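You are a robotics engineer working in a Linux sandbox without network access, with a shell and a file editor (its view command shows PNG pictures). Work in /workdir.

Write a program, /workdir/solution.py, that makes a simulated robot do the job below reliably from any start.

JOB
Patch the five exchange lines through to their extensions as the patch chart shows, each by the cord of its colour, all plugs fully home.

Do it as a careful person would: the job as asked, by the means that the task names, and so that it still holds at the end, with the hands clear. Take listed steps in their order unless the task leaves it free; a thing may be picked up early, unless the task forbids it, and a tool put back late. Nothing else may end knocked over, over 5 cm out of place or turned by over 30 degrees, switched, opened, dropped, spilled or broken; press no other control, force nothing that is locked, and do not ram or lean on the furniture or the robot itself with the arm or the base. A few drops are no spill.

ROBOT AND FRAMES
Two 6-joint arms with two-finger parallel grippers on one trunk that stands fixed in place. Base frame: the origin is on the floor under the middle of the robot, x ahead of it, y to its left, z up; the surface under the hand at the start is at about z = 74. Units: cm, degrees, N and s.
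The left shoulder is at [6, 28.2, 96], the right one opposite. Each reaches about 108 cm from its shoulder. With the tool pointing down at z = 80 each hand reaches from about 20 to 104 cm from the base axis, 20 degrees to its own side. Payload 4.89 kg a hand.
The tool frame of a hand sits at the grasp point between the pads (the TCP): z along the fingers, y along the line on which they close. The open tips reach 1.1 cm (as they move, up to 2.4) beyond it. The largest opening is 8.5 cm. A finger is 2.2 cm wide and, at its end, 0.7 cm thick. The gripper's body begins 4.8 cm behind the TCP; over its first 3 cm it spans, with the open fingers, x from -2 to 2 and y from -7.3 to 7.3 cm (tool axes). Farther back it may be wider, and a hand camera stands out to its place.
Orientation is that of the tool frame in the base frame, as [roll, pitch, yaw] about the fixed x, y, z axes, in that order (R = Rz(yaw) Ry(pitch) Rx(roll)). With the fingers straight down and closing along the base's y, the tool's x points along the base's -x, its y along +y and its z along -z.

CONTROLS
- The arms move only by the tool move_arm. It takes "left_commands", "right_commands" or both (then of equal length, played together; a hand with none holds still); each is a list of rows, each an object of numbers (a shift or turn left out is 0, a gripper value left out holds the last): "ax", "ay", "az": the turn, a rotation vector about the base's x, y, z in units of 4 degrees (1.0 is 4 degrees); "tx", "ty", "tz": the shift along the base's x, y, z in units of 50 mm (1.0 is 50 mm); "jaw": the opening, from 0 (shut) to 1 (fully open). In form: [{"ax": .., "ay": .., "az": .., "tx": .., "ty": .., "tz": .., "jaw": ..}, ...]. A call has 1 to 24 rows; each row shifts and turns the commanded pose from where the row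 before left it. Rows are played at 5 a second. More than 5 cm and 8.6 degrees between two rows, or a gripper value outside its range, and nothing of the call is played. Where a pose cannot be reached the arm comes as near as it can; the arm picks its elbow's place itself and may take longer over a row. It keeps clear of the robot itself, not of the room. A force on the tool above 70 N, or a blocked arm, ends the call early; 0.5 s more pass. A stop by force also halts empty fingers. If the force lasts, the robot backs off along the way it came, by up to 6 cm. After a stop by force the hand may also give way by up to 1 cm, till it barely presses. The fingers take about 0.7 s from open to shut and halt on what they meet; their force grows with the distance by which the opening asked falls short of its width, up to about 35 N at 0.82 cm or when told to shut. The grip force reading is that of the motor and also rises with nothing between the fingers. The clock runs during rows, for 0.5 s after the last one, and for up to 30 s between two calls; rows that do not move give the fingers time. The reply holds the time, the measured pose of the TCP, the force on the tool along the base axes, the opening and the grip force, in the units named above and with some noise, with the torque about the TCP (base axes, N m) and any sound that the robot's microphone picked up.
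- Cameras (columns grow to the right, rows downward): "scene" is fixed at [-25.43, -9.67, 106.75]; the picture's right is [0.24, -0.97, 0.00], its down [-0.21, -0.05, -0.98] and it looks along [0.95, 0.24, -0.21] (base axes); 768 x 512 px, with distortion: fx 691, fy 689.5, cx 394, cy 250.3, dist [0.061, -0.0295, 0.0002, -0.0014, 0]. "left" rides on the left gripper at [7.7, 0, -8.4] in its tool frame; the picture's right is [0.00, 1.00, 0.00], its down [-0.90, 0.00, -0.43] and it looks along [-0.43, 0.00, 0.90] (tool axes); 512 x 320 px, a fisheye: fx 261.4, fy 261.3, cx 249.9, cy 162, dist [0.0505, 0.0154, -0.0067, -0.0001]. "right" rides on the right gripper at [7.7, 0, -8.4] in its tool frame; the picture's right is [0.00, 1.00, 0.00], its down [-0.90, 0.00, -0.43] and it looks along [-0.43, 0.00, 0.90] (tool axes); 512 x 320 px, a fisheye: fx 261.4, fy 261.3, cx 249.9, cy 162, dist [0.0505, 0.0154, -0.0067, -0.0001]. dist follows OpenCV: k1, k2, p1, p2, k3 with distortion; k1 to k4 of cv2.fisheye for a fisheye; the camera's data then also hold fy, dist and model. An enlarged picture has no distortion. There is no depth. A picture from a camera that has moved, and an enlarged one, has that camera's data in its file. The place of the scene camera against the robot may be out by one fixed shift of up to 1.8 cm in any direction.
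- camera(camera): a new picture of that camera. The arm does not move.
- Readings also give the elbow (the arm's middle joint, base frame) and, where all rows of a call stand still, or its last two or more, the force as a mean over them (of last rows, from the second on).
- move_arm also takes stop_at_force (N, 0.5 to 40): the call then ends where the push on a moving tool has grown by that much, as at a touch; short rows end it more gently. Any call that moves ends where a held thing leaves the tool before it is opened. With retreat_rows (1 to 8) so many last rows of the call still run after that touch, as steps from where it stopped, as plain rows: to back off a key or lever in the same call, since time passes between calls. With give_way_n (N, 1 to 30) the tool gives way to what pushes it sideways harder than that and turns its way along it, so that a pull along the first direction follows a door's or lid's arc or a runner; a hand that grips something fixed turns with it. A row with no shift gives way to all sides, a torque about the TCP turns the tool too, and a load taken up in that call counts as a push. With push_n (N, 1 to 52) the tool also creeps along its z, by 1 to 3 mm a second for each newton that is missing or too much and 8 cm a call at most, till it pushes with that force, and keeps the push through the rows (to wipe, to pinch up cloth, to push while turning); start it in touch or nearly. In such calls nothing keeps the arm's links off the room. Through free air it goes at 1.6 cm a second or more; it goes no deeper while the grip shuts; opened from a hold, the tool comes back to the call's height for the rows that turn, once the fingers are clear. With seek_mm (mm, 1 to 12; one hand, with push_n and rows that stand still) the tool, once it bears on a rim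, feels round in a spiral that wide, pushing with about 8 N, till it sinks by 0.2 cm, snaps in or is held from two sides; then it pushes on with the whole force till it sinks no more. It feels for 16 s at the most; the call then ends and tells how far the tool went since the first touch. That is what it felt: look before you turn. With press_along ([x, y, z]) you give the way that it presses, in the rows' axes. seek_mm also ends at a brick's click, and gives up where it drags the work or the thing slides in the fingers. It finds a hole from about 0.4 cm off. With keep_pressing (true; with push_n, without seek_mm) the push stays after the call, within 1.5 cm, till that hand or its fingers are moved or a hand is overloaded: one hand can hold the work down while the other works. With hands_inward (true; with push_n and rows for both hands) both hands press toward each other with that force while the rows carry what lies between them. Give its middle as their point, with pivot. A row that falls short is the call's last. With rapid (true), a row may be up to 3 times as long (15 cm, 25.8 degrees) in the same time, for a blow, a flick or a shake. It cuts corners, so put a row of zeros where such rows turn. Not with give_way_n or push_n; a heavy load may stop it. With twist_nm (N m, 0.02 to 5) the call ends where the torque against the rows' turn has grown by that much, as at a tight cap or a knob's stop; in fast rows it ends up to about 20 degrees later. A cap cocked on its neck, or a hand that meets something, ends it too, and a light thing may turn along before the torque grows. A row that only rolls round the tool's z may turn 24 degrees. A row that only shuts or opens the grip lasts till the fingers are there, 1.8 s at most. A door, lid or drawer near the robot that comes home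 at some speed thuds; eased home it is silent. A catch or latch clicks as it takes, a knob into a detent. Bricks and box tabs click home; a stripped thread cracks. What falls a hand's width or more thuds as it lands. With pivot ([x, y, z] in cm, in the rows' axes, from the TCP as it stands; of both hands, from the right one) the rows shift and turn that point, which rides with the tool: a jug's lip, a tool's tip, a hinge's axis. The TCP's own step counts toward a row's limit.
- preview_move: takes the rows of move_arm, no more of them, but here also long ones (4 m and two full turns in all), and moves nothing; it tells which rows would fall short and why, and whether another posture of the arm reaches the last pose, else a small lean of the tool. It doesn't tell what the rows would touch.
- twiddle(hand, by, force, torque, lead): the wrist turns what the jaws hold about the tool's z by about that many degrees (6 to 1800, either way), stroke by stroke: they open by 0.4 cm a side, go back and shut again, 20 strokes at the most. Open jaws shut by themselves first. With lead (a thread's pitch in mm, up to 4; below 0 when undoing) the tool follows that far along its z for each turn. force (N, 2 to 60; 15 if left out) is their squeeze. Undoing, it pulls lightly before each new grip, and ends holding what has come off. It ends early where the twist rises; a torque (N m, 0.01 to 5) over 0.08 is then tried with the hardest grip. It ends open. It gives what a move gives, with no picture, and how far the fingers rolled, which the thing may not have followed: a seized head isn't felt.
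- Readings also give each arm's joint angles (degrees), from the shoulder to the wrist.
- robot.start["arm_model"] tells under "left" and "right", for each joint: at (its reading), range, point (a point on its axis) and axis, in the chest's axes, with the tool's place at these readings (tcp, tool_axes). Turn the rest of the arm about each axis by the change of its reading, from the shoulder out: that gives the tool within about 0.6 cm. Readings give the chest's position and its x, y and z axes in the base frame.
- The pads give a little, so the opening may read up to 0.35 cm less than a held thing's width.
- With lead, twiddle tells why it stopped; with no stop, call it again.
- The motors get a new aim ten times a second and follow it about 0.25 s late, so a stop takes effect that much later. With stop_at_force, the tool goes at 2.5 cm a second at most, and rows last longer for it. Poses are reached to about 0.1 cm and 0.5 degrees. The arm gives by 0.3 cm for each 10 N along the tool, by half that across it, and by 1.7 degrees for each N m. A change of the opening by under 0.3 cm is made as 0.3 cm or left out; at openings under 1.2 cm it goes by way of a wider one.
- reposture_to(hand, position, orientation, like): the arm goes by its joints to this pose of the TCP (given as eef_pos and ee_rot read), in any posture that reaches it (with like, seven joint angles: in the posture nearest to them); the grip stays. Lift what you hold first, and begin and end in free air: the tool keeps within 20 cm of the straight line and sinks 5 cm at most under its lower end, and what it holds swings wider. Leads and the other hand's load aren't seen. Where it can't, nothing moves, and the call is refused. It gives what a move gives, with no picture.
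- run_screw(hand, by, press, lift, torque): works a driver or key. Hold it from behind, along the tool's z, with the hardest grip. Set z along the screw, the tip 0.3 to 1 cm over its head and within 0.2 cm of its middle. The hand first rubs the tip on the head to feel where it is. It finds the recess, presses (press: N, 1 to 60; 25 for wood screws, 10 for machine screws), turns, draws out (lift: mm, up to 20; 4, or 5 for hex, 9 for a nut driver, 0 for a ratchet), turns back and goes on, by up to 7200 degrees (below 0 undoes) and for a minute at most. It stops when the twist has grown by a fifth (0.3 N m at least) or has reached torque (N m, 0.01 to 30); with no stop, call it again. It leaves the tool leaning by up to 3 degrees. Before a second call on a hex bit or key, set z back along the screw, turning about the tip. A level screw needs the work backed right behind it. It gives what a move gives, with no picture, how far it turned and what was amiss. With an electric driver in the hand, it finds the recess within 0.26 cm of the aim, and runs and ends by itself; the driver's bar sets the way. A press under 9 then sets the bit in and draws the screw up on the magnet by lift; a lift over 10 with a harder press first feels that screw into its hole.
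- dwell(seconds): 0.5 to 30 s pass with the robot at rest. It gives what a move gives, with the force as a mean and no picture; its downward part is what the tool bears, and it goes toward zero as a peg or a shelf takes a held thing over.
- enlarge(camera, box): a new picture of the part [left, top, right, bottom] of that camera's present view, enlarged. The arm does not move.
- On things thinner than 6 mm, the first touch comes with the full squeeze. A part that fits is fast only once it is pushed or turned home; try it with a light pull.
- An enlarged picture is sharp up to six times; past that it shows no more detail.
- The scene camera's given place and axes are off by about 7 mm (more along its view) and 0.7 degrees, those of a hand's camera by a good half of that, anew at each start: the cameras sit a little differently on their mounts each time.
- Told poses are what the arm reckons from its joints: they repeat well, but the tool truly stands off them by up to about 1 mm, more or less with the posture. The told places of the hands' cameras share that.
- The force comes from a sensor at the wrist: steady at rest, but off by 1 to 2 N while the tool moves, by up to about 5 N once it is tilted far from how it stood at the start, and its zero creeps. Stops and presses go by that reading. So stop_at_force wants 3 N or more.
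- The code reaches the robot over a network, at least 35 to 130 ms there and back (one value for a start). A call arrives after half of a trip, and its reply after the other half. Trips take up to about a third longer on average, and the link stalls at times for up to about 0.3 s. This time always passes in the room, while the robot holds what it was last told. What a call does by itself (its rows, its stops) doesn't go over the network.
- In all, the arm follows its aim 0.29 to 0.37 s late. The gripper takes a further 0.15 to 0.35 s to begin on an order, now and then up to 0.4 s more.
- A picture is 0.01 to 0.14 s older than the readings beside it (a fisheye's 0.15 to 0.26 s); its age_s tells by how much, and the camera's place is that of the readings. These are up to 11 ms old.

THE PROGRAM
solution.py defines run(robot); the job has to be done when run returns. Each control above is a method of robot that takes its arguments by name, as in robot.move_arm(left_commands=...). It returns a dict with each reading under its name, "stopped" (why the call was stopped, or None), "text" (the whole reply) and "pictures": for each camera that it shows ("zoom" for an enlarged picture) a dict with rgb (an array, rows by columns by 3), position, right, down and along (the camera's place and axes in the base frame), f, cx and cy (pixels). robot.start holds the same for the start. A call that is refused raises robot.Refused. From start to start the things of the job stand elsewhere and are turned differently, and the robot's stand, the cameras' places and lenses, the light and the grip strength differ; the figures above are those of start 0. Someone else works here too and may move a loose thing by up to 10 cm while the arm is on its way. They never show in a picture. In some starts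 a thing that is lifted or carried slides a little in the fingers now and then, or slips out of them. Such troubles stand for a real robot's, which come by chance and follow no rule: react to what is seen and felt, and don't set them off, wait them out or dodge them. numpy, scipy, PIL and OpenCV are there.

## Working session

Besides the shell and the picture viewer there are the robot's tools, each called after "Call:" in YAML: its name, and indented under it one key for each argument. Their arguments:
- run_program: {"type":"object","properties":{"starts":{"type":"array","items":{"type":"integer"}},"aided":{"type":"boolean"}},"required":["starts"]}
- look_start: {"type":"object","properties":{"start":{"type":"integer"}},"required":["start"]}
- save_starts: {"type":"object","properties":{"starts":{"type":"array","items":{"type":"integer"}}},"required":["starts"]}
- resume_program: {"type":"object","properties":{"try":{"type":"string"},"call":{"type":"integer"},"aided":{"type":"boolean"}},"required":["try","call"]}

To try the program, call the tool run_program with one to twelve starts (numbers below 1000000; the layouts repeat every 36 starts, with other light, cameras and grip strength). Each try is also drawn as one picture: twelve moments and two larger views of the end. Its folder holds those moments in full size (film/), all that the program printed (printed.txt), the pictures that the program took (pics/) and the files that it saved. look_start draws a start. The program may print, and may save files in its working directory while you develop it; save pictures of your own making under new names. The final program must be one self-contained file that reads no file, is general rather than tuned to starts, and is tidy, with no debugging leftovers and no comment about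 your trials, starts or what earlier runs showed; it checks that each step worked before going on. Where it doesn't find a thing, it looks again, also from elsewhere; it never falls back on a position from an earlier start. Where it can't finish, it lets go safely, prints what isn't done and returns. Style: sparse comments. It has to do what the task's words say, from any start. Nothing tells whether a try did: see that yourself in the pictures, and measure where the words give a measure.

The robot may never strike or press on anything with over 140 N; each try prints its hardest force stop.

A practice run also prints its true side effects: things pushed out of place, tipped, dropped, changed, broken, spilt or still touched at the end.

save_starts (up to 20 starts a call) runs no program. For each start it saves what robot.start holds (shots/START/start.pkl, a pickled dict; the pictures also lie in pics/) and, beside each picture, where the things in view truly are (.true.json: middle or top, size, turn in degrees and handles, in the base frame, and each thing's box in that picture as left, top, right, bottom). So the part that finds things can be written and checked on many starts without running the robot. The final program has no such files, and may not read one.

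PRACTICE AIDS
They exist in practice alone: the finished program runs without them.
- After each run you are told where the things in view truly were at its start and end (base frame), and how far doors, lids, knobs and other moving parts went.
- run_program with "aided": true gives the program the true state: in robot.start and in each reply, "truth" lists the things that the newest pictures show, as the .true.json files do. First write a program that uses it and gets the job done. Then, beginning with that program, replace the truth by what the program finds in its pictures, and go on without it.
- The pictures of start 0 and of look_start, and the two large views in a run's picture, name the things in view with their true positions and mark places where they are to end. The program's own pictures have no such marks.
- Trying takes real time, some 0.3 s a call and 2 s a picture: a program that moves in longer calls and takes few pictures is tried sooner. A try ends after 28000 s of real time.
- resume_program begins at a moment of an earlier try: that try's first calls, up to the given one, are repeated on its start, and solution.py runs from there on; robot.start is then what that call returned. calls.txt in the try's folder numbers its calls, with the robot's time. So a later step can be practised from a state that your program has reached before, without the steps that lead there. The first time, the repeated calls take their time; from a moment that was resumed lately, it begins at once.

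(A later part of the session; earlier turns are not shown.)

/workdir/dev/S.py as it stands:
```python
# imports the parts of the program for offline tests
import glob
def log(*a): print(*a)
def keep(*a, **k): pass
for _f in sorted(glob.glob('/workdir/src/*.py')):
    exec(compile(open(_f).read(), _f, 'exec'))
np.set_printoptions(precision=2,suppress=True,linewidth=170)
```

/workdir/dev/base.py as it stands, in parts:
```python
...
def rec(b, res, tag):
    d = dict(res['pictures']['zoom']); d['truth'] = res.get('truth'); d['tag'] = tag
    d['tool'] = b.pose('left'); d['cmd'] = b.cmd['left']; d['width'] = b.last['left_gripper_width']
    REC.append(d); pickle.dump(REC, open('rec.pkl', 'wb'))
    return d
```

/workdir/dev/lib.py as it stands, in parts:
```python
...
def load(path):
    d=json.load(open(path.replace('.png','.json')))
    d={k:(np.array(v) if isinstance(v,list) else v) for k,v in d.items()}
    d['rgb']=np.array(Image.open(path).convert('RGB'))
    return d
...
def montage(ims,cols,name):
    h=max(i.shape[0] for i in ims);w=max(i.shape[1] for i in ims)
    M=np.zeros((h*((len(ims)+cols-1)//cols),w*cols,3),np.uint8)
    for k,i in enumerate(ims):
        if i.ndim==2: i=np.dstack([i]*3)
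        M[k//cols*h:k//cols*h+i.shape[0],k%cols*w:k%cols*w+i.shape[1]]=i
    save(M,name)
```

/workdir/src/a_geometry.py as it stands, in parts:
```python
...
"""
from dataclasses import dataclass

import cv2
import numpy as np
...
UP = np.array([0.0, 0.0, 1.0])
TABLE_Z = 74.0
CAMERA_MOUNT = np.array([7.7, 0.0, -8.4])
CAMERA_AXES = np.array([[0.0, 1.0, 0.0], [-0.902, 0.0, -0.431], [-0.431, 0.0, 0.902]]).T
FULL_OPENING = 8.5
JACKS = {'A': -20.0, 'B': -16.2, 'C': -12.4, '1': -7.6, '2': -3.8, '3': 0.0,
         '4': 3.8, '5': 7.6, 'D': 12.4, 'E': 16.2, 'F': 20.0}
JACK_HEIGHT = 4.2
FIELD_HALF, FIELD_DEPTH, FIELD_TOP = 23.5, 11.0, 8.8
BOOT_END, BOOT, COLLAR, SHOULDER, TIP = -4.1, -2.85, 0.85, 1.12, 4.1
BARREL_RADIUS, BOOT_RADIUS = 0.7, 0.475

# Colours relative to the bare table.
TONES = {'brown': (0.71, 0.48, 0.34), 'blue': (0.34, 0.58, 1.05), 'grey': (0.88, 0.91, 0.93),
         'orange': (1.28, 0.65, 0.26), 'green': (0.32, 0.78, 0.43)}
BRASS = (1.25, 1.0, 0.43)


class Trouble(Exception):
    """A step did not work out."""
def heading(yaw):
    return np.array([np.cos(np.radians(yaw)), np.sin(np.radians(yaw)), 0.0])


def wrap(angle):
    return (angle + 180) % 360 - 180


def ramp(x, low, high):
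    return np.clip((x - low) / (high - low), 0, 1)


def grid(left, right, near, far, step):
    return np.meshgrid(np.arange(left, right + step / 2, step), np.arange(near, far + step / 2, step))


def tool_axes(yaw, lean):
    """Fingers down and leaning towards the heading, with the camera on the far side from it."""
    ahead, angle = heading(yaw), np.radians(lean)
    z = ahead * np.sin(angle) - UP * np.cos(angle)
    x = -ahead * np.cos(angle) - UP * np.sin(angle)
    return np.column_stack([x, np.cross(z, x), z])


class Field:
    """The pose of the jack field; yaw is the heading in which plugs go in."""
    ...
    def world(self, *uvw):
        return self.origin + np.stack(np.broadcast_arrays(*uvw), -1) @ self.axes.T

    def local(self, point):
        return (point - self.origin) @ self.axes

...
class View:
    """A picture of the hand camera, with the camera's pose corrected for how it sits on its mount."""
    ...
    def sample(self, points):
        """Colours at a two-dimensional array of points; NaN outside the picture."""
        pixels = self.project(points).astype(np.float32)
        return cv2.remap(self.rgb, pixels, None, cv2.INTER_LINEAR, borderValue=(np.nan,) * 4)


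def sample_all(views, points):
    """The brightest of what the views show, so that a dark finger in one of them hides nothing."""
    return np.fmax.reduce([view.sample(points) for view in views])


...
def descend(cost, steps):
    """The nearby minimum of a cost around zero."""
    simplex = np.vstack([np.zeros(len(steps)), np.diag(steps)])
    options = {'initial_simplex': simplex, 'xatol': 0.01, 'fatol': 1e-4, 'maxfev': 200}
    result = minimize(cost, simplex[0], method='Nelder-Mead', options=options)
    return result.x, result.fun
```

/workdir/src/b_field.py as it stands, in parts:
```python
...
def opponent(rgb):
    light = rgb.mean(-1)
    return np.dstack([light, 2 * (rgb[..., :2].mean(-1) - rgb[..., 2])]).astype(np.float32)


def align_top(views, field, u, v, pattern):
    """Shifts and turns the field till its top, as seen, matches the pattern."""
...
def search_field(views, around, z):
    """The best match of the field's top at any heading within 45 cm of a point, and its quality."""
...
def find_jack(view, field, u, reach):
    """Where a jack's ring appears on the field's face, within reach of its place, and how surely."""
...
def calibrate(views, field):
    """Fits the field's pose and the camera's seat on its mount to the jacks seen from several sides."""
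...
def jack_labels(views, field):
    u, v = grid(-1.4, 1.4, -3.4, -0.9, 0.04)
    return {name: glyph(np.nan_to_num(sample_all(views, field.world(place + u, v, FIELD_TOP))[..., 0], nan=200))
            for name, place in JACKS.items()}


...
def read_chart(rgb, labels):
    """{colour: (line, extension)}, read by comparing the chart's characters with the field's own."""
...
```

```bash
cd /workdir && python - <<'EOF'
p='src/a_geometry.py';s=open(p).read()
s=s.replace('''TONES = {'brown': (0.71, 0.48, 0.34), 'blue': (0.34, 0.58, 1.05), 'grey': (0.88, 0.91, 0.93),
         'orange': (1.28, 0.65, 0.26), 'green': (0.32, 0.78, 0.43)}
BRASS = (1.25, 1.0, 0.43)
''','''TONES = {'brown': (0.73, 0.49, 0.35), 'blue': (0.37, 0.6, 1.07), 'green': (0.35, 0.84, 0.47),
         'orange': (1.33, 0.67, 0.29), 'grey': (0.89, 0.91, 0.93)}
''')
open(p,'w').write(s)
EOF
cat > src/c_plugs.py <<'EOF'


@dataclass
class Plug:
    colour: str
    centre: np.ndarray
    yaw: float
    score: float

    def point(self, a, b=0.0):
        return plug_points(self.centre, self.yaw, a, b)


def plug_points(centre, yaw, a, b):
    """Points a along and b to the left of a level plug; all arguments broadcast."""
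    cos, sin = np.cos(np.radians(yaw)), np.sin(np.radians(yaw))
    return centre + np.stack(np.broadcast_arrays(a * cos - b * sin, a * sin + b * cos, 0.0), -1)


def plug_radius(a):
    return np.interp(a, [BOOT_END, BOOT - 0.01, BOOT, SHOULDER, SHOULDER + 0.01, TIP],
                     [0.28, BOOT_RADIUS, BARREL_RADIUS, BARREL_RADIUS, 0.32, 0.32])


def materials(rgb):
    """How much each pixel looks like each cord's colour, a black boot or a brass collar; the table is white."""
    r, g, b = np.moveaxis(rgb, -1, 0)
    light = (r + g + b) / 3 + 0.02
    red, yellow = (r - g) / light, (g - b) / light
    warm, vivid = ramp(red - 0.7 * yellow, 0.06, 0.18), ramp(r + red, 1.35, 1.6)
    return {'brown': warm * (1 - vivid), 'orange': warm * vivid,
            'blue': ramp((b - np.maximum(r, g)) / light, 0.15, 0.4),
            'green': ramp((g - np.maximum(r, b)) / light, 0.12, 0.4),
            'grey': ramp(np.ptp(rgb, axis=-1) / light, 0.25, 0.12) * ramp(light, 0.4, 0.55),
            'boot': ramp(rgb.max(-1), 0.55, 0.38),
            'brass': ramp(yellow - 0.8 * abs(red), 0.04, 0.18) * ramp(red, -0.1, 0)}


class Plan:
    """The table from above, at the height of a lying plug's axis."""

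    def __init__(self, views, field, box, step, white=None):
        self.field, self.step, self.corner = field, step, np.array([box[0], box[2]])
        self.u, self.v = grid(*box, step)
        self.points = field.world(self.u, self.v, BARREL_RADIUS)
        self.white, tiles = white, [view.sample(self.points) for view in views]
        self.blocked = (abs(self.u) < FIELD_HALF + 0.3) & (self.v < 0.3)
        rgb = self.balance(tiles)
        self.seen = np.isfinite(rgb[..., 0])
        self.rgb = np.nan_to_num(rgb, nan=1.0)
        self.layers = {name: layer * ~self.blocked for name, layer in materials(self.rgb).items()}
        tint = (self.rgb[..., 2] - self.rgb[..., 0]) / (self.rgb.mean(-1) + 0.02)
        plain = ndimage.minimum_filter(self.layers['grey'], 3) > 0.95
        tint = self.blur(tint * plain, 0.13) / (self.blur(plain, 0.13) + 0.1)
        self.layers['slate'] = ramp(tint, 0.018, 0.038)
        self.layers['strand'] = sum(self.layers[name] for name in TONES if name != 'grey')

    def balance(self, tiles):
        """Joins the tiles, and scales them so that the bare table is white."""
        joined = tiles[0]
        for tile in tiles[1:]:
            shared = np.isfinite(joined + tile).all(-1)
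            if shared.sum() > 500:
                tile = tile * np.median(joined[shared].sum(-1) / (tile[shared].sum(-1) + 1))
            joined = np.where(np.isfinite(joined), joined, tile)
        table = np.isfinite(joined[..., 0]) & ~self.blocked
        if self.white is None:
            table &= (abs(self.u) < FIELD_HALF) & (self.v < 30)
            self.white = np.median(joined[table], 0)
        joined = joined / self.white
        light = joined.mean(-1)
        table &= (np.ptp(joined, axis=-1) < 0.1 * light) & (light > 0.5)
        return np.float32(joined / (np.median(light[table]) if table.any() else 1))

    def blur(self, layer, sigma):
        return cv2.GaussianBlur(np.float32(layer), (0, 0), sigma / self.step)

    def at(self, layer, points):
        cells = (self.field.local(points)[..., :2] - self.corner) / self.step
        layer = self.layers[layer] if isinstance(layer, str) else np.float32(layer)
        return ndimage.map_coordinates(layer, [cells[..., 1], cells[..., 0]], order=1)

    def plug_score(self, colour, centre, yaw):
        """How well plugs at these poses explain the picture, from 0 to 1."""
        def mean(layer, a, b):
            a, b = (x.ravel() for x in np.meshgrid(a, b))
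            points = plug_points(centre[..., None, :], np.asarray(yaw)[..., None], a, b)
            return self.at(layer, points).mean(-1)

        along, across = np.linspace(BOOT + 0.15, COLLAR - 0.15, 8), [-0.55, -0.25, 0.25, 0.55]
        barrel = mean(colour, along, across)
        if colour == 'grey':
            barrel = barrel * (0.6 + 0.4 * mean('slate', along, across))
        else:
            barrel = barrel + 0.3 * (mean('strand', along, across) - barrel) - 0.4 * mean(colour, along, [-0.9, 0.9])
        along = np.linspace(BOOT_END + 0.15, BOOT - 0.15, 4)
        boot = mean('boot', along, [-0.22, 0, 0.22]) - mean('boot', along, [-0.9, 0.9])
        across = [-0.5, -0.25, 0, 0.25, 0.5]
        collar = mean('brass', [0.93, 1.05], across) - mean('brass', [0.4, 1.7], across)
        return np.maximum(barrel, 0) * (0.15 + 0.5 * boot + 0.35 * collar)

    def refine(self, plug):
        def pose(change):
            return plug.point(*change[:2]), plug.yaw + 10 * change[2]

        change, least = descend(lambda change: -self.plug_score(plug.colour, *pose(change)), [0.15, 0.15, 0.3])
        return Plug(plug.colour, *pose(change), -least)

    def spots(self, layer):
        contrast = self.blur(self.layers[layer], 0.25) - self.blur(self.layers[layer], 0.9)
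        tops = (contrast == ndimage.maximum_filter(contrast, int(0.7 / self.step))) & (contrast > 0.1)
        return self.points[tops][np.argsort(-contrast[tops])[:60]]

    def find_plugs(self, claimed=()):
        """The loose plugs, found from their boots and collars; claimed are the boots of those in jacks."""
        yaws = np.arange(0.0, 360, 6)
        centres = np.concatenate([plug_points(self.spots(layer)[:, None], yaws, -a, 0)
                                  for layer, a in (('boot', -3.4), ('brass', 1.0))])
        found = []
        for colour in TONES:
            scores = self.plug_score(colour, centres, yaws)
            for row in np.argsort(-scores.max(1))[:8]:
                column = scores[row].argmax()
                if scores[row, column] > 0.2:
                    found.append(self.refine(Plug(colour, centres[row, column], yaws[column], 0)))
        plugs, boots = [], list(claimed)
        for plug in sorted(found, key=lambda plug: 0.25 * (plug.colour == 'grey') - plug.score):
            boot = plug.point(-3.4)
            taken = (any(np.linalg.norm(boot - other) < 0.8 for other in boots)
                     or any(np.linalg.norm(plug.point(-1) - other.point(-1)) < 1 for other in plugs))
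            if plug.score > (0.45 if plug.colour == 'grey' else 0.3) and not taken:
                plugs.append(plug)
                boots.append(boot)
        return plugs
EOF
cd dev && cat > viz.py <<'EOF'
from S import *
def draw(plan,plugs=(),scale=1,extra=None):
    im=np.clip(plan.rgb*150,0,255).astype(np.uint8)
    if extra is not None: im=np.clip(im*(1-.5*extra[...,None])+extra[...,None]*np.array([127,0,127]),0,255).astype(np.uint8)
    im=cv2.resize(im,None,fx=scale,fy=scale,interpolation=cv2.INTER_AREA)
    px=lambda P:tuple(((plan.field.local(P)[:2]-plan.corner)/plan.step*scale).round().astype(int).tolist())
    for p in plugs:
        cv2.arrowedLine(im,px(p.point(BOOT)),px(p.point(TIP)),(255,0,0),1,cv2.LINE_AA)
        cv2.putText(im,'%s%.2f'%(p.colour[:2] if p.colour!='grey' else 'gy',p.score),px(p.point(TIP+.5)),0,.35,(0,0,0),1,cv2.LINE_AA)
    return im
EOF
cat > t10.py <<'EOF'
from viz import *
import pickle,lib,time
ims=[]
for s in [0,5,17,22,26,31,33]:
    R=pickle.load(open(f'/workdir/runs/006_start{s}/rec.pkl','rb'))
    x=pickle.load(open(f'cal{s}.pkl','rb'));F=Field(*x[:4])
    V=[View(d,x[4:10]) for d in R if d['tag']=='survey']
    t=time.time();P=Plan([V[1],V[0],V[2]],F,(-42,42,-6,40),0.1);t1=time.time();pl=P.find_plugs()
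    T=[t for d in R for t in d['truth'] if t['name']=='jack plug']
    E=[]
    for p in pl:
        tt=min(T,key=lambda t:np.linalg.norm(t['centre']-p.centre));d=tt['centre']-p.centre
        E.append([d@heading(p.yaw),d@heading(p.yaw+90),(tt['yaw']+90-p.yaw+90)%180-90,p.score])
    E=np.array(E);print(s,len(pl),'t %.1f %.1f'%(t1-t,time.time()-t1),E.mean(0),abs(E).max(0),E[:,3].min())
    ims.append(draw(P,pl,0.75))
    if s==22: ims.append((cv2.resize(P.layers['slate'],None,fx=.75,fy=.75)*255).astype(np.uint8))
    for d in R:
        if d['tag']=='look':
            v=View(d,x[4:10]);c=F.local(v.position)
            Q=Plan([v],F,(c[0]-7,c[0]+7,c[1]-7,c[1]+7),0.05,P.white)
            for p in Q.find_plugs()[:1]:
                tt=min(T,key=lambda t:np.linalg.norm(t['centre']-p.centre));d=tt['centre']-p.centre
                print('     ',p.colour,np.array([d@heading(p.yaw),d@heading(p.yaw+90),(tt['yaw']+90-p.yaw+90)%180-90,p.score]),end='')
    print()
lib.montage(ims,3,'a')
EOF
python t10.py
```

```text
0 10 t 0.2 1.1 [-0.11 -0.05 -0.23  0.91] [0.19 0.13 1.1  0.98] 0.8319187760353088
      blue [ 0.04 -0.07  0.35  1.17]      grey [-0.01 -0.16 -0.7   0.99]      orange [ 0.09 -0.16 -0.25  0.99]
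5 10 t 0.2 1.0 [-0.06  0.05  0.1   0.96] [0.15 0.12 1.38 1.  ] 0.8980873823165894
      blue [-0.   -0.05 -0.29  1.23]      grey [ 0.01  0.02 -0.16  0.99]      orange [ 0.18 -0.01  0.42  0.87]
17 10 t 0.2 1.1 [-0.07 -0.01 -0.04  0.98] [0.13 0.04 0.89 1.06] 0.9341775178909302
      blue [ 0.02 -0.05 -0.21  1.21]      blue [-0.06 -0.09 -0.26  1.16]      grey [-0.01 -0.04 -0.26  1.  ]
22 10 t 0.2 1.1 [-0.09 -0.02 -0.06  0.99] [0.14 0.14 2.17 1.11] 0.9326895475387573
      blue [-0.06 -0.07 -0.22  1.23]      grey [-0.01 -0.01 -0.44  1.  ]      grey [-0.01 -0.02 -0.42  1.  ]
26 10 t 0.2 1.1 [-0.06  0.04 -0.3   0.97] [0.11 0.09 1.09 1.06] 0.9022387862205505
      blue [ 0.08  0.02 -0.12  1.21]      blue [ 0.12  0.1  -1.12  1.1 ]      orange [0.14 0.14 0.69 1.  ]
31 10 t 0.2 1.1 [-0.06 -0.02  0.12  0.96] [0.13 0.07 1.44 1.09] 0.8376469016075134
      blue [0.   0.04 0.32 1.21]      grey [ 0.04  0.02 -0.37  1.  ]      grey [0.07 0.   0.2  0.99]
33 10 t 0.2 1.2 [-0.05  0.04 -0.23  0.98] [0.12 0.1  1.09 1.12] 0.9059898257255554
      blue [-0.02  0.1   1.17  1.22]      blue [ 0.07 -0.06  0.12  0.76]      grey [0.05 0.03 0.64 0.97]
```

View /workdir/view/a.png

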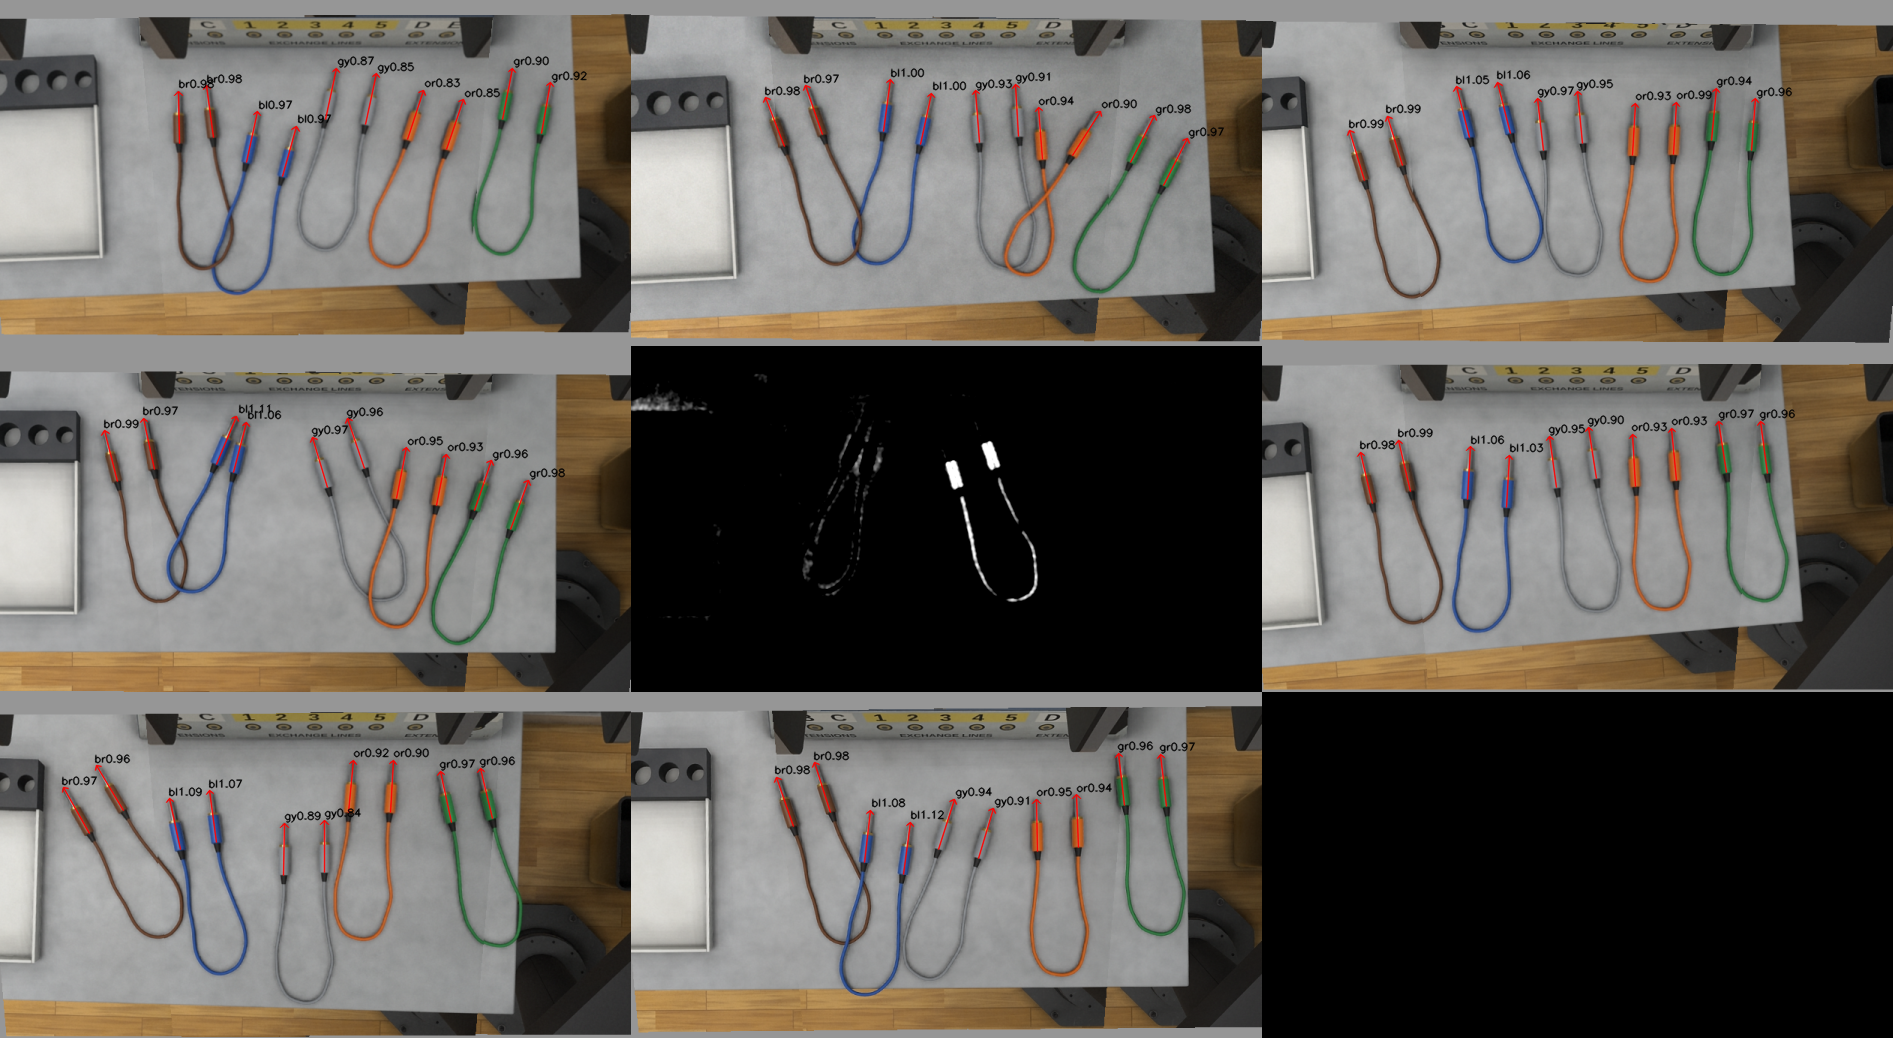

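```bash
cd /workdir && python - <<'EOF'
p='src/c_plugs.py';s=open(p).read()
s=s.replace("warm, vivid = ramp(red - 0.7 * yellow, 0.06, 0.18), ramp(r + red, 1.35, 1.6)","warm, vivid = ramp(red - 0.7 * np.maximum(yellow, 0), 0.06, 0.18), ramp(r + red, 1.35, 1.6)")
s=s.replace("""        plain = ndimage.minimum_filter(self.layers['grey'], 3) > 0.95
""","""        near_blue = ndimage.maximum_filter(self.layers['blue'], 1 + 2 * round(0.25 / step)) > 0.2
        plain = (self.layers['grey'] > 0.95) & ~near_blue
""")
s+='''
    def plug_mask(self, plug, margin):
        offset = self.points - plug.centre
        a, b = offset @ heading(plug.yaw), offset @ heading(plug.yaw + 90)
        radius = np.maximum(plug_radius(a - margin), plug_radius(a + margin))
        return (abs(a) < TIP + margin) & (abs(b) < radius + margin)

    def clutter(self, plugs, own=None):
        """Where anything lies on the table, but for one plug and the start of its cord."""
        taken = np.maximum.reduce([self.layers[name] for name in ('strand', 'slate', 'boot')]) > 0.5
        for plug in plugs:
            taken |= self.plug_mask(plug, 0.05)
        if own is not None:
            foreign = sum(self.layers[name] for name in TONES if name not in ('grey', own.colour))
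            foreign = ndimage.binary_opening(foreign > 0.7, iterations=max(1, round(0.12 / self.step)))
            taken &= ~self.plug_mask(own, 0.22) | foreign
        return np.float32(taken)

    def area(self, mask, centre, yaw, back, front, half):
        """How many square cm of a mask lie in a rectangle along a heading."""
        a, b = (x.ravel() for x in grid(back, front, -half, half, 0.15))
        points = plug_points(centre[..., None, :], yaw, a, b)
        return self.at(mask, points).mean(-1) * (front - back) * 2 * half


@dataclass
class Hold:
    """How a plug sits in the fingers: its middle in the tool's frame, and how far its tip is raised."""
    centre: np.ndarray
    pitch: float = 0.0

    def point(self, a, above=0.0, aside=0.0):
        cos, sin = np.cos(np.radians(self.pitch)), np.sin(np.radians(self.pitch))
        return self.centre + np.stack(np.broadcast_arrays(above * sin - a * cos, aside, -a * sin - above * cos), -1)


def strongest_step(profile, width):
    """Where a profile rises the most, and by how much."""
    rise = np.correlate(profile, np.r_[-np.ones(width), 0, np.ones(width)] / width, 'same')
    rise[:width] = rise[-width:] = 0
    return int(np.argmax(rise)), rise.max()


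def measure_hold(view, white, position, axes, hold):
    """The hold that best agrees with the former one and with where the boot and the collar now appear."""
    eye = (view.position - position) @ axes
    marks = []
    for layer, sign, place, radius, width in (('boot', -1, BOOT, BOOT_RADIUS, 15), ('brass', 1, COLLAR, 0.7, 10)):
        a, b = grid(place - 1.8, place + 1.8, -0.16, 0.16, 0.02)
        rgb = np.nan_to_num(view.sample(position + hold.point(a, radius, b) @ axes.T) / white, nan=1)
        profile = materials(rgb)[layer].mean(0)
        index, rise = strongest_step(sign * profile, width)
        log('mark', layer, round(a[0, index] - place, 2), round(rise, 2))  #DEV
        if rise < 0.35:
            raise Trouble('the plug is not seen in the fingers')
        marks.append((place, radius, hold.point(a[0, index], radius) - eye))

    def changed(change):
        return Hold(hold.centre + [change[0], 0, change[1]], hold.pitch + change[2])

    def errors(change):
        misses = [np.cross(changed(change).point(place, radius) - eye, ray)[1] / np.linalg.norm(ray)
                  for place, radius, ray in marks]
        return np.r_[np.array(misses) / 0.03, change / [0.4, 0.15, 3.0]]

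    return changed(least_squares(errors, np.zeros(3)).x)
'''
open(p,'w').write(s)
EOF
cat > src/d_arm.py <<'EOF'


class Arm:
    """One arm, steered by the position of its grasp point and by the yaw and lean of its hand."""

    def __init__(self, robot, side):
        self.robot, self.side, self.reply = robot, side, robot.start
        self.yaw, self.lean, self.mount = 0.0, 0.0, np.zeros(6)
        self.yaw, self.lean = self.attitude()
        self.heard = ''

    def read(self, name):
        return np.array(self.reply[f'{self.side}_{name}'], float)

    @property
    def position(self):
        return self.read('eef_pos')

    @property
    def axes(self):
        return Rotation.from_euler('xyz', self.read('ee_rot'), degrees=True).as_matrix()

    @property
    def opening(self):
        return float(self.read('gripper_width'))

    @property
    def force(self):
        return self.read('wrist_force')

    def attitude(self):
        _, y, z = self.axes.T
        yaw = self.yaw + wrap(np.degrees(np.arctan2(-y[0], y[1])) - self.yaw)
        return yaw, np.degrees(np.arctan2(z @ heading(yaw), -z[2]))

    def play(self, rows, **options):
        """True if all the rows were played."""
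        for first in range(0, len(rows), 24):
            self.reply = self.robot.move_arm(**{f'{self.side}_commands': rows[first:first + 24]}, **options)
            self.heard += self.reply['text']
            if self.reply['stopped']:
                self.yaw, self.lean = self.attitude()
                return False
        return True

    def move(self, position, yaw=None, lean=None, opening=None, guard=None, step=4.5, rest=2):
        """Goes straight to a pose; False if a force, over the guard if one is given, stopped it."""
        start = np.array(self.attitude())
        end = np.array([self.yaw if yaw is None else yaw, self.lean if lean is None else lean], float)
        skew = Rotation.from_matrix(self.axes @ tool_axes(*start).T).as_rotvec(degrees=True)
        shift = position - self.position
        turn = np.linalg.norm(end - start) + np.linalg.norm(skew)
        count = int(max(1, np.ceil(np.linalg.norm(shift) / step), np.ceil(turn / 8)))
        poses = [Rotation.from_rotvec(skew * (1 - t), degrees=True)
                 * Rotation.from_matrix(tool_axes(*(start + t * (end - start)))) for t in np.linspace(0, 1, count + 1)]
        rows = []
        for before, after in zip(poses, poses[1:]):
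            values = np.r_[shift / count / 5, (after * before.inv()).as_rotvec(degrees=True) / 4]
            rows.append(dict(zip(('tx', 'ty', 'tz', 'ax', 'ay', 'az'), values.tolist())))
        if opening is not None:
            rows[0]['jaw'] = opening / FULL_OPENING
        self.yaw, self.lean = end
        return self.play(rows + [{'tx': 0.0}] * rest, **({'stop_at_force': guard} if guard else {}))

    def settle(self, position, tolerance):
        """Takes out what a move has left of an error."""
        for _ in range(3):
            if np.linalg.norm(position - self.position) > tolerance:
                self.move(position)

    def grip(self, opening):
        self.play([{'jaw': opening / FULL_OPENING}] + [{'tx': 0.0}] * 2)

    def rise(self, z, **options):
        return self.position[2] > z - 0.5 or self.move(np.r_[self.position[:2], z], **options)

    def aim(self, eye, yaw, lean):
        """Takes the camera to a place, with the fingers open wide and out of its way."""
        goal = eye - tool_axes(yaw, lean) @ CAMERA_MOUNT
        if not self.move(goal, yaw, lean, FULL_OPENING, rest=3):
            raise Trouble('the arm was stopped on its way')

    def picture(self):
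        return View(self.robot.camera(camera=self.side)['pictures'][self.side], self.mount)

    def zoom(self, column, row, half):
        column, row = np.clip(column, half, 512 - half), np.clip(row, half, 320 - half)
        box = [int(column - half), int(row - half), int(column + half), int(row + half)]
        return View(self.robot.enlarge(camera=self.side, box=box)['pictures']['zoom'], self.mount)

    def zoom_at(self, point, half):
        x, y, z = ((point - self.position) @ self.axes - CAMERA_MOUNT) @ CAMERA_AXES - self.mount[:3]
        radius = np.hypot(x, y) + 1e-9
        angle = np.arctan2(radius, z)
        scale = 261 * angle * (1 + 0.05 * angle ** 2) / radius
        return self.zoom(250 + x * scale, 162 + y * scale, half)
EOF
cat > src/e_job.py <<'EOF'


@dataclass
class Grasp:
    """Places along a plug: where the fingers come down, how wide, where they shut, and how far they back out."""
    landing: float
    opening: float
    place: float
    retreat: float
    cost: float


class Job:
    def __init__(self, robot):
        self.robot, self.arm = robot, Arm(robot, 'left')
        self.field = self.top = self.plan = self.white = None
        self.chart, self.placed, self.plugs = {}, {}, []
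        self.failures = {colour: 0 for colour in TONES}

    # Getting to know the place

    def park_other_arm(self):
        other = Arm(self.robot, 'right')
        other.rise(TABLE_Z + 40)
        other.move(np.array([42, -48, TABLE_Z + 40]), 0, 0)
        self.arm.reply = other.reply

    def find_field(self):
        self.arm.rise(TABLE_Z + 40)
        self.arm.mount = np.zeros(6)
        for x, y, yaw in ((46, 14, -45), (45, 0, 0), (42, -10, -45), (45, 28, 0), (45, 10, 45), (40, 20, -45)):
            try:
                self.arm.aim(np.array([x, y, TABLE_Z + 50]), yaw, 5)
                view = self.arm.picture()
                field, quality = search_field([view], view.position + 25 * heading(yaw), TABLE_Z)
                log('search', field.origin, field.yaw, quality)  #DEV
                if quality > 0.62:
                    return self.study_field(Field(*field.origin, wrap(field.yaw)))
            except Trouble as trouble:
                log('trouble', trouble)  #DEV
                self.arm.rise(TABLE_Z + 40)
        raise Trouble('the jack field was not found')

    def study_field(self, field):
        views = []
        for u, turn, lean, distance, tilt in ((0, 0, -10, 34, 32), (-13, -30, 5, 28, 40), (-13, 40, 25, 26, 50),
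                                              (0, 0, 45, 26, 62), (13, -40, 25, 26, 50), (13, 30, 5, 28, 40)):
            target = field.world(u, 0, JACK_HEIGHT)
            self.arm.aim(target - distance * tool_axes(field.yaw + turn, tilt)[:, 2], field.yaw + turn, lean)
            views.append(self.arm.zoom_at(target, 85))
        self.field, self.arm.mount = calibrate(views, field)
        log('field', self.field.origin, self.field.yaw, self.arm.mount)  #DEV
        u, v = grid(-22.5, 22.5, -4.2, -0.2, 0.1)
        top = cv2.GaussianBlur(sample_all(views, self.field.world(u, v, FIELD_TOP)), (0, 0), 0.7)
        self.top, self.labels = (u, v, opponent(top)), jack_labels(views, self.field)

    def find_chart(self):
        for u, height, turn, lean in ((0, 38, 0, 50), (-10, 30, 0, 56), (10, 30, 0, 56), (0, 38, 40, 50), (0, 38, -40, 50)):
            self.arm.aim(self.field.world(u, 22, height), self.field.yaw + turn, lean)
            for column in (250, 330, 170):
                try:
                    self.chart = read_chart(self.arm.zoom(column, 140, 135).rgb, self.labels)
                    return
                except Trouble:
                    continue
        raise Trouble('the patch chart could not be read')

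    def survey(self):
        """Looks at the whole table: where the field now stands, and where the loose plugs lie."""
        for _ in range(3):
            self.arm.rise(self.field.origin[2] + 14)
            self.arm.aim(self.field.world(0, 20, 60), self.field.yaw, -9)
            views = [self.arm.zoom(column, row, 72) for column in (250, 128, 372) for row in (72, 180)]
            field, quality = align_top(views, self.field, *self.top)
            log('survey', self.field.local(field.origin), round(field.yaw - self.field.yaw, 2), round(quality, 2))  #DEV
            if quality > 0.8:
                break
            field, quality = search_field([self.arm.picture()], self.field.origin, self.field.origin[2])
            if quality > 0.62:
                self.field = Field(*field.origin, wrap(field.yaw))
            else:
                self.find_field()
        else:
            raise Trouble('the jack field was lost from view')
        self.field = field
        self.plan = Plan(views, field, (-44, 44, -8, 42), 0.1)
        self.white = self.plan.white
        self.plugs = self.loose_plugs(self.plan, views[0])
        keep('survey', self.plan, self.plugs)  #DEV

    def loose_plugs(self, plan, view):
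        boots = [self.field.world(JACKS[jack], HOME + 3.4, JACK_HEIGHT) for jack in self.placed]
        level = self.field.origin[2] + BARREL_RADIUS
        return plan.find_plugs([boot + (boot - view.position) * (boot[2] - level) / (view.position[2] - boot[2])
                                for boot in boots])

    # Choosing

    def open_jacks(self, colour):
        return [jack for jack in self.chart[colour] if jack not in self.placed]

    def candidates(self):
        """(plug, jack) pairs, best first: plugged cords should come to hang over as few loose plugs as may be."""
        def side(plug):
            return self.field.local(plug.centre)[0]

        def covered(order):
            total = 0
            for index, colour in enumerate(order):
                left, right = sorted(JACKS[jack] for jack in self.chart[colour])
                total += sum(ramp(min(side(plug) - left, right - side(plug)), -4, 0)
                             for plug in self.plugs if plug.colour in order[index + 1:])
                total += 10 * index * (len(self.open_jacks(colour)) == 1)
            return total

        pairs = []
        for colour in min(permutations(c for c in self.chart if self.open_jacks(c)), key=covered):
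            jacks = self.open_jacks(colour)
            plugs = sorted((plug for plug in self.plugs if plug.colour == colour), key=lambda plug: -plug.score)
            plugs = plugs[:len(jacks)]
            if plugs:
                middle = np.mean([side(plug) for plug in plugs])
                far = max(jacks, key=lambda jack: abs(JACKS[jack] - middle))
                pairs += [(plug, far) for plug in sorted(plugs, key=lambda plug: abs(side(plug) - JACKS[far]))]
        return pairs

    def hand_yaw(self, yaw):
        """That heading within the wrist's range, or None."""
        turn = wrap(yaw - self.field.yaw - 30) + 30
        return self.field.yaw + turn if -125 < turn < 190 else None

    def hand_fits(self, point, yaw):
        """Whether the hand, with its fingertips on the table there, clears the field and the plugs in it."""
        outline = np.array([(2.4, 6), (2.4, -6), (-2.4, 6), (-2.4, -6), (0, 6), (0, -6), (2.4, 0), (-10, 3), (-10, -3)])
        u, v, _ = self.field.local(plug_points(point, yaw, *outline.T)).T
        if ((abs(u) < FIELD_HALF + 0.5) & (v < 0.3)).any():
            return False
        for jack in self.placed:
            offset = self.field.world(JACKS[jack], np.linspace(0, 5.4, 7), 0) - point
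            if ((abs(offset @ heading(yaw)) < 1.8) & (abs(offset @ heading(yaw + 90)) < 3.8)).any():
                return False
        return True

    def plan_grasp(self, plan, plug, others):
        """The fingers come down astride a free part of the plug, and from there slide to its barrel."""
        if self.hand_yaw(plug.yaw) is None:
            return None
        clutter = plan.clutter(others, plug)
        options = []
        for landing in (-1.4, -1.1, -1.7, -0.8, -2.0, -0.3, 0.3, 0.9, 1.6, 2.4, 3.0, 3.6, 4.2):
            place = landing if landing < -0.5 else -1.1
            if not (self.hand_fits(plug.point(landing), plug.yaw) and self.hand_fits(plug.point(place), plug.yaw)):
                continue
            snug = 2.0 if landing < 2.3 else 1.4
            for opening in (2.4, snug):
                hit = plan.area(clutter, plug.centre, plug.yaw, landing - 1.25, landing + 1.25, opening / 2 + 0.85)
                swept = plan.area(clutter, plug.centre, plug.yaw, place - 1.2, landing + 1.2, 1.9)
                cost = 4 * hit + 0.1 * swept + 0.03 * abs(landing + 1.4) + 0.1 * (opening < 2.4) + 0.1 * (landing > place)
                options.append(Grasp(landing, opening, place, 0.0, float(cost)))
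        if not options:
            return None
        grasp = min(options, key=lambda option: option.cost)
        over = [a for a in np.arange(grasp.landing + 1, TIP + 0.6, 0.3)
                if plan.area(clutter, plug.centre, plug.yaw, a, a + 0.3, 1.0) > 0.08]
        grasp.retreat = TIP + 1.0 - min(over) if over else 0.0
        return grasp

    def choose(self):
        options = []
        for rank, (plug, jack) in enumerate(self.candidates()):
            grasp = self.plan_grasp(self.plan, plug, [other for other in self.plugs if other is not plug])
            log('option', plug.colour, self.field.local(plug.centre)[:2], round(wrap(plug.yaw - self.field.yaw)), jack, grasp and round(grasp.cost, 2))  #DEV
            if grasp:
                options.append((max(grasp.cost, 1.5) + 0.5 * rank + 0.7 * self.failures[plug.colour], plug, jack))
        if not options:
            raise Trouble('no plug can be taken')
        return min(options, key=lambda option: option[0])[1:]

    # Handling a plug

    def look_closely(self, plug):
        """The plug as it lies now, seen from right above, and how to take it."""
        yaw = self.hand_yaw(plug.yaw)
        self.arm.aim(plug.centre + 24 * UP, yaw, -15)
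        view = self.arm.zoom_at(plug.centre, 95)
        u, v, _ = self.field.local(plug.centre)
        plan = Plan([view], self.field, (u - 9, u + 9, v - 9, v + 9), 0.05, self.white)
        plugs = self.loose_plugs(plan, view)
        keep('look', plan, plugs)  #DEV
        same = [other for other in plugs if other.colour == plug.colour
                and np.linalg.norm(other.centre - plug.centre) < 1.2]
        if not same:
            raise Trouble('the plug is no longer there')
        others = [other for other in plugs + self.plugs if np.linalg.norm(other.centre - plug.centre) > 1.2]
        grasp = self.plan_grasp(plan, same[0], others)
        keep('clutter', plan, same, plan.clutter(others, same[0]))  #DEV
        log('grasp', grasp)  #DEV
        if grasp is None:
            raise Trouble('the plug cannot be taken there')
        return same[0], grasp

    def pick(self, plug, grasp):
        arm, low = self.arm, (GRASP_HEIGHT - BARREL_RADIUS) * UP
        landing = plug.point(grasp.landing) + low
        arm.move(landing + 11 * UP, self.hand_yaw(plug.yaw), 0, grasp.opening)
        arm.move(landing + 5.5 * UP)
        arm.settle(landing + 5.5 * UP, 0.1)
        arm.move(landing + 1.5 * UP, guard=5, step=1.0, rest=1)
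        arm.move(landing, guard=5, step=0.3)
        log('down', self.field.local(arm.position) - self.field.local(landing), arm.force, arm.reply['stopped'])  #DEV
        if arm.position[2] > landing[2] + 0.45:
            raise Trouble('something is in the way of the fingers')
        if grasp.landing != grasp.place:
            arm.grip(2.2)
            arm.move(np.r_[plug.point(grasp.place)[:2], arm.position[2]], guard=6, step=0.5)
        arm.grip(0)
        log('shut', arm.opening, arm.force)  #DEV
        if not 1.2 < arm.opening < 1.53:
            raise Trouble('the fingers did not shut on the barrel alone')
        hold = Hold((plug.centre - arm.position) @ arm.axes * [1, 0, 1], -arm.attitude()[1])
        if grasp.retreat:
            arm.move(arm.position - grasp.retreat * heading(plug.yaw) + 0.3 * UP, guard=8, step=1.0)
        return hold

    def carry(self, position, yaw=None, lean=None):
        free = self.arm.move(position, yaw, lean, guard=8, step=2.0, rest=1)
        log('carry', self.field.local(self.arm.position), self.arm.force, self.arm.opening, self.arm.reply['stopped'])  #DEV
        if self.arm.opening < 1.1:
            raise Trouble('the plug slipped out')
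        if not free:
            raise Trouble('the cord is caught')

    def bring(self, jack, hold):
        """Carries the plug over the other cords to just in front of a jack."""
        field = self.field
        u, v, _ = field.local(self.arm.position)
        self.carry(field.world(u, v, CARRY_HEIGHT))
        if v < 9:
            self.carry(field.world(u, 10, CARRY_HEIGHT))
        self.carry(field.world(JACKS[jack], 9, CARRY_HEIGHT), field.yaw, 0)
        self.carry(self.hand_for(hold, field.world(JACKS[jack], 2.2, JACK_HEIGHT)), field.yaw, -hold.pitch)

    def hand_for(self, hold, tip):
        return tip - tool_axes(self.field.yaw, -hold.pitch) @ hold.point(TIP)

    def depth(self, hold):
        """How far the tip is behind the field's face."""
        return -self.field.local(self.arm.position + self.arm.axes @ hold.point(TIP))[1]

    def enter(self, jack, hold):
        """Lines the tip up with the jack by eye and feels it in."""
        arm, ahead = self.arm, heading(self.field.yaw)
        arm.play([{'tx': 0.0}] * 2)
        view = arm.zoom_at(arm.position + arm.axes @ hold.point(-0.3), 80)
        truth_hold('prior', arm, hold)  #DEV
        hold = measure_hold(view, self.white, arm.position, arm.axes, hold)
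        truth_hold('seen', arm, hold)  #DEV
        target, quality = find_jack(view, self.field, JACKS[jack], 0.6)
        log('ring', self.field.local(target) - [JACKS[jack], 0, JACK_HEIGHT], round(quality, 2))  #DEV
        if quality < 0.55:
            raise Trouble('the jack is not seen')
        if abs(hold.pitch) > 15:
            raise Trouble('the plug sits askew in the fingers')
        for attempt in range(3):
            start = self.hand_for(hold, target - 0.7 * ahead)
            arm.move(start, self.field.yaw, -hold.pitch, guard=10, step=1.0)
            arm.settle(start, 0.06)
            rest = arm.force
            if attempt == 2:
                arm.play([{'tx': 0.0}] * 2, push_n=12, seek_mm=4, press_along=ahead.tolist())
            else:
                arm.move(arm.position + 2.4 * ahead, guard=5, step=0.2, rest=0)
            log('enter', round(self.depth(hold), 2), self.field.local(self.field.origin + arm.force - rest), arm.reply['stopped'])  #DEV
            if self.depth(hold) > 0.8:
                return hold, rest
            # Where the tip met the face tells how far from the camera it really is.
            ray = hold.point(TIP) - CAMERA_MOUNT
            late = self.depth(hold) - 0.02 * ((rest - arm.force) @ ahead)
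            hold = Hold(hold.centre - ray * np.clip(late, -1, 1) / (arm.axes @ ray @ ahead) * [1, 0, 1], hold.pitch)
            arm.move(arm.position - 0.8 * ahead)
        raise Trouble('the plug did not find the jack')

    def press_home(self, hold, rest):
        """Pushes harder step by step, so that the loose field bears no more than it has to."""
        arm, ahead = self.arm, heading(self.field.yaw)
        arm.heard = ''
        for _ in range(9):
            left = TIP - HOME - self.depth(hold)
            arm.move(arm.position + (left + 0.7) * ahead, guard=7, step=0.2 if left > 0.8 else 0.08, rest=0)
            push = (rest - arm.force) @ ahead
            log('push', round(self.depth(hold), 2), self.field.local(self.field.origin + arm.force - rest), 'snap' in arm.heard, arm.opening)  #DEV
            if 'snap' in arm.heard or push > 45 or not arm.reply['stopped']:
                break
        arm.move(arm.position - 0.015 * max(push, 0) * ahead)
        log('eased', self.field.local(self.field.origin + arm.force - rest))  #DEV

    def let_go(self):
        self.arm.grip(max(2.3, self.arm.opening + 0.7))
        self.arm.rise(self.field.origin[2] + 14)

    def lay_down(self):
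        """Puts down whatever the fingers hold, away from the face, and leaves it."""
        arm = self.arm
        u, v, w = self.field.local(arm.position)
        if 0.1 < arm.opening < 2.1 and w > GRASP_HEIGHT + 1.5:
            if v < 12 and abs(u) < FIELD_HALF + 4:
                arm.move(self.field.world(u, 12, w), guard=8, step=1.0)
            arm.move(np.r_[arm.position[:2], self.field.origin[2] + GRASP_HEIGHT + 0.2], lean=0, guard=5, step=0.5)
        self.let_go()

    def patch(self, plug, jack):
        try:
            hold = self.pick(*self.look_closely(plug))
            self.bring(jack, hold)
            hold, rest = self.enter(jack, hold)
            self.press_home(hold, rest)
            self.placed[jack] = plug.colour
            self.let_go()
        except Trouble as trouble:
            log('TROUBLE', trouble)  #DEV
            self.failures[plug.colour] += 1
            self.lay_down()

    def work(self):
        self.park_other_arm()
        self.find_field()
        self.find_chart()
        log(self.chart)  #DEV
        for _ in range(18):
            self.survey()
            if len(self.placed) == 10:
                break
            plug, jack = self.choose()
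            log('==', plug.colour, jack)  #DEV
            self.patch(plug, jack)
        for u in (-16.2, -3.8, 3.8, 16.2):
            self.arm.aim(self.field.world(u, 7, 28), self.field.yaw, -15)
            self.arm.zoom_at(self.field.world(u, 3, JACK_HEIGHT), 85)


def run(robot):
    job = Job(robot)
    try:
        job.work()
    except Trouble as trouble:
        print(trouble)
    print(len(job.placed), job.failures)
EOF
python - <<'EOF'
p='/workdir/src/a_geometry.py';s=open(p).read()
s=s.replace("from dataclasses import dataclass\n","from dataclasses import dataclass\nfrom itertools import permutations\n")
s=s.replace("BARREL_RADIUS, BOOT_RADIUS = 0.7, 0.475\n","BARREL_RADIUS, BOOT_RADIUS = 0.7, 0.475\nHOME = 1.1  # v of the middle of a plug that is fully home\nGRASP_HEIGHT, CARRY_HEIGHT = 2.65, 9.5  # w of the grasp point\n")
open(p,'w').write(s)
EOF
cat > dev/suffix.py <<'EOF'


import pickle, traceback
np.set_printoptions(precision=2, suppress=True, linewidth=200)
_S = {'truth': [], 'n': 0, 'clock': 0, 'k': 0, 'rec': []}
def log(*a):
    with open('log.txt', 'a') as f: print('%d %.0f' % (_S['n'], _S['clock']), *a, file=f)
def keep(tag, plan, plugs=(), extra=None):
    im = np.clip(plan.rgb*150, 0, 255).astype(np.uint8)
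    if extra is not None: im = np.clip(im*(1-.4*extra[..., None])+extra[..., None]*np.array([100, 0, 100]), 0, 255).astype(np.uint8)
    px = lambda P: tuple(((plan.field.local(P)[:2]-plan.corner)/plan.step).round().astype(int).tolist())
    for p in plugs:
        cv2.arrowedLine(im, px(p.point(BOOT)), px(p.point(TIP)), (255, 0, 0), 1, cv2.LINE_AA)
        cv2.putText(im, '%s%.2f' % (p.colour[:2] if p.colour != 'grey' else 'gy', p.score), px(p.point(TIP+.5)), 0, .5, (0, 0, 0), 1, cv2.LINE_AA)
    cv2.imwrite('k%04d_%s.jpg' % (_S['n'], tag), im[..., ::-1])
def truth_hold(tag, arm, hold):
    P = [t for t in _S['truth'] or [] if t['name'] == 'jack plug']
    c = arm.position+arm.axes@hold.centre
    if not P: return log('hold', tag, hold.centre, round(hold.pitch, 1))
    t = min(P, key=lambda t: np.linalg.norm(t['centre']-c))
    log('hold', tag, hold.centre, round(hold.pitch, 1), 'true', (t['centre']-arm.position)@arm.axes, t['tilt'], t['foot_top_z'], round((t['yaw']-arm.attitude()[0]) % 180-90, 1))
class _Robot:
    def __init__(s, robot): s.r = robot; s.start = robot.start; s.Refused = robot.Refused
    def __getattr__(s, name):
        def call(**kw):
            res = getattr(s.r, name)(**kw)
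            _S['n'] += 1; _S['clock'] = res.get('clock', _S['clock'])
            if res.get('pictures'): _S['truth'] = res.get('truth')
            d = dict(res); d['pictures'] = {k: {a: b for a, b in p.items() if a != 'rgb'} for k, p in (res.get('pictures') or {}).items()}
            with open('calls.pkl', 'ab') as f: pickle.dump((name, kw, d), f)
            for l in res['text'].split('\n'):
                if 'heard' in l and 'snap' not in l: log('HEARD', l)
            return res
        return call
_run = run
def run(robot):
    with open('calls.pkl', 'ab') as f: pickle.dump(('start', {}, {k: v for k, v in robot.start.items() if k != 'pictures'}), f)
    try: _run(_Robot(robot))
    except Exception:
        log(traceback.format_exc()); raise
EOF
cat > build.py <<'EOF'
import glob, sys
s=''.join(open(f).read() for f in sorted(glob.glob('/workdir/src/*.py')))
if sys.argv[1]=='final': s=''.join(l for l in s.splitlines(True) if '#DEV' not in l)
else: s+=open('/workdir/dev/suffix.py').read()+''.join(open(f).read() for f in sys.argv[2:])
compile(s,'solution.py','exec'); open('/workdir/solution.py','w').write(s); print(len(s.splitlines()),'lines')
EOF
python build.py dev; python -m pyflakes solution.py 2>&1 | head
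cat > dev/short.py <<'EOF'
_patch=Job.patch
def _p(self,*a):
    _patch(self,*a); _S['k']+=1
    if _S['k']>=2: raise Trouble('dev stop')
Job.patch=_p
EOF
python build.py dev dev/short.py
```

```text
970 lines
python3.13: No module named pyflakes
975 lines
```

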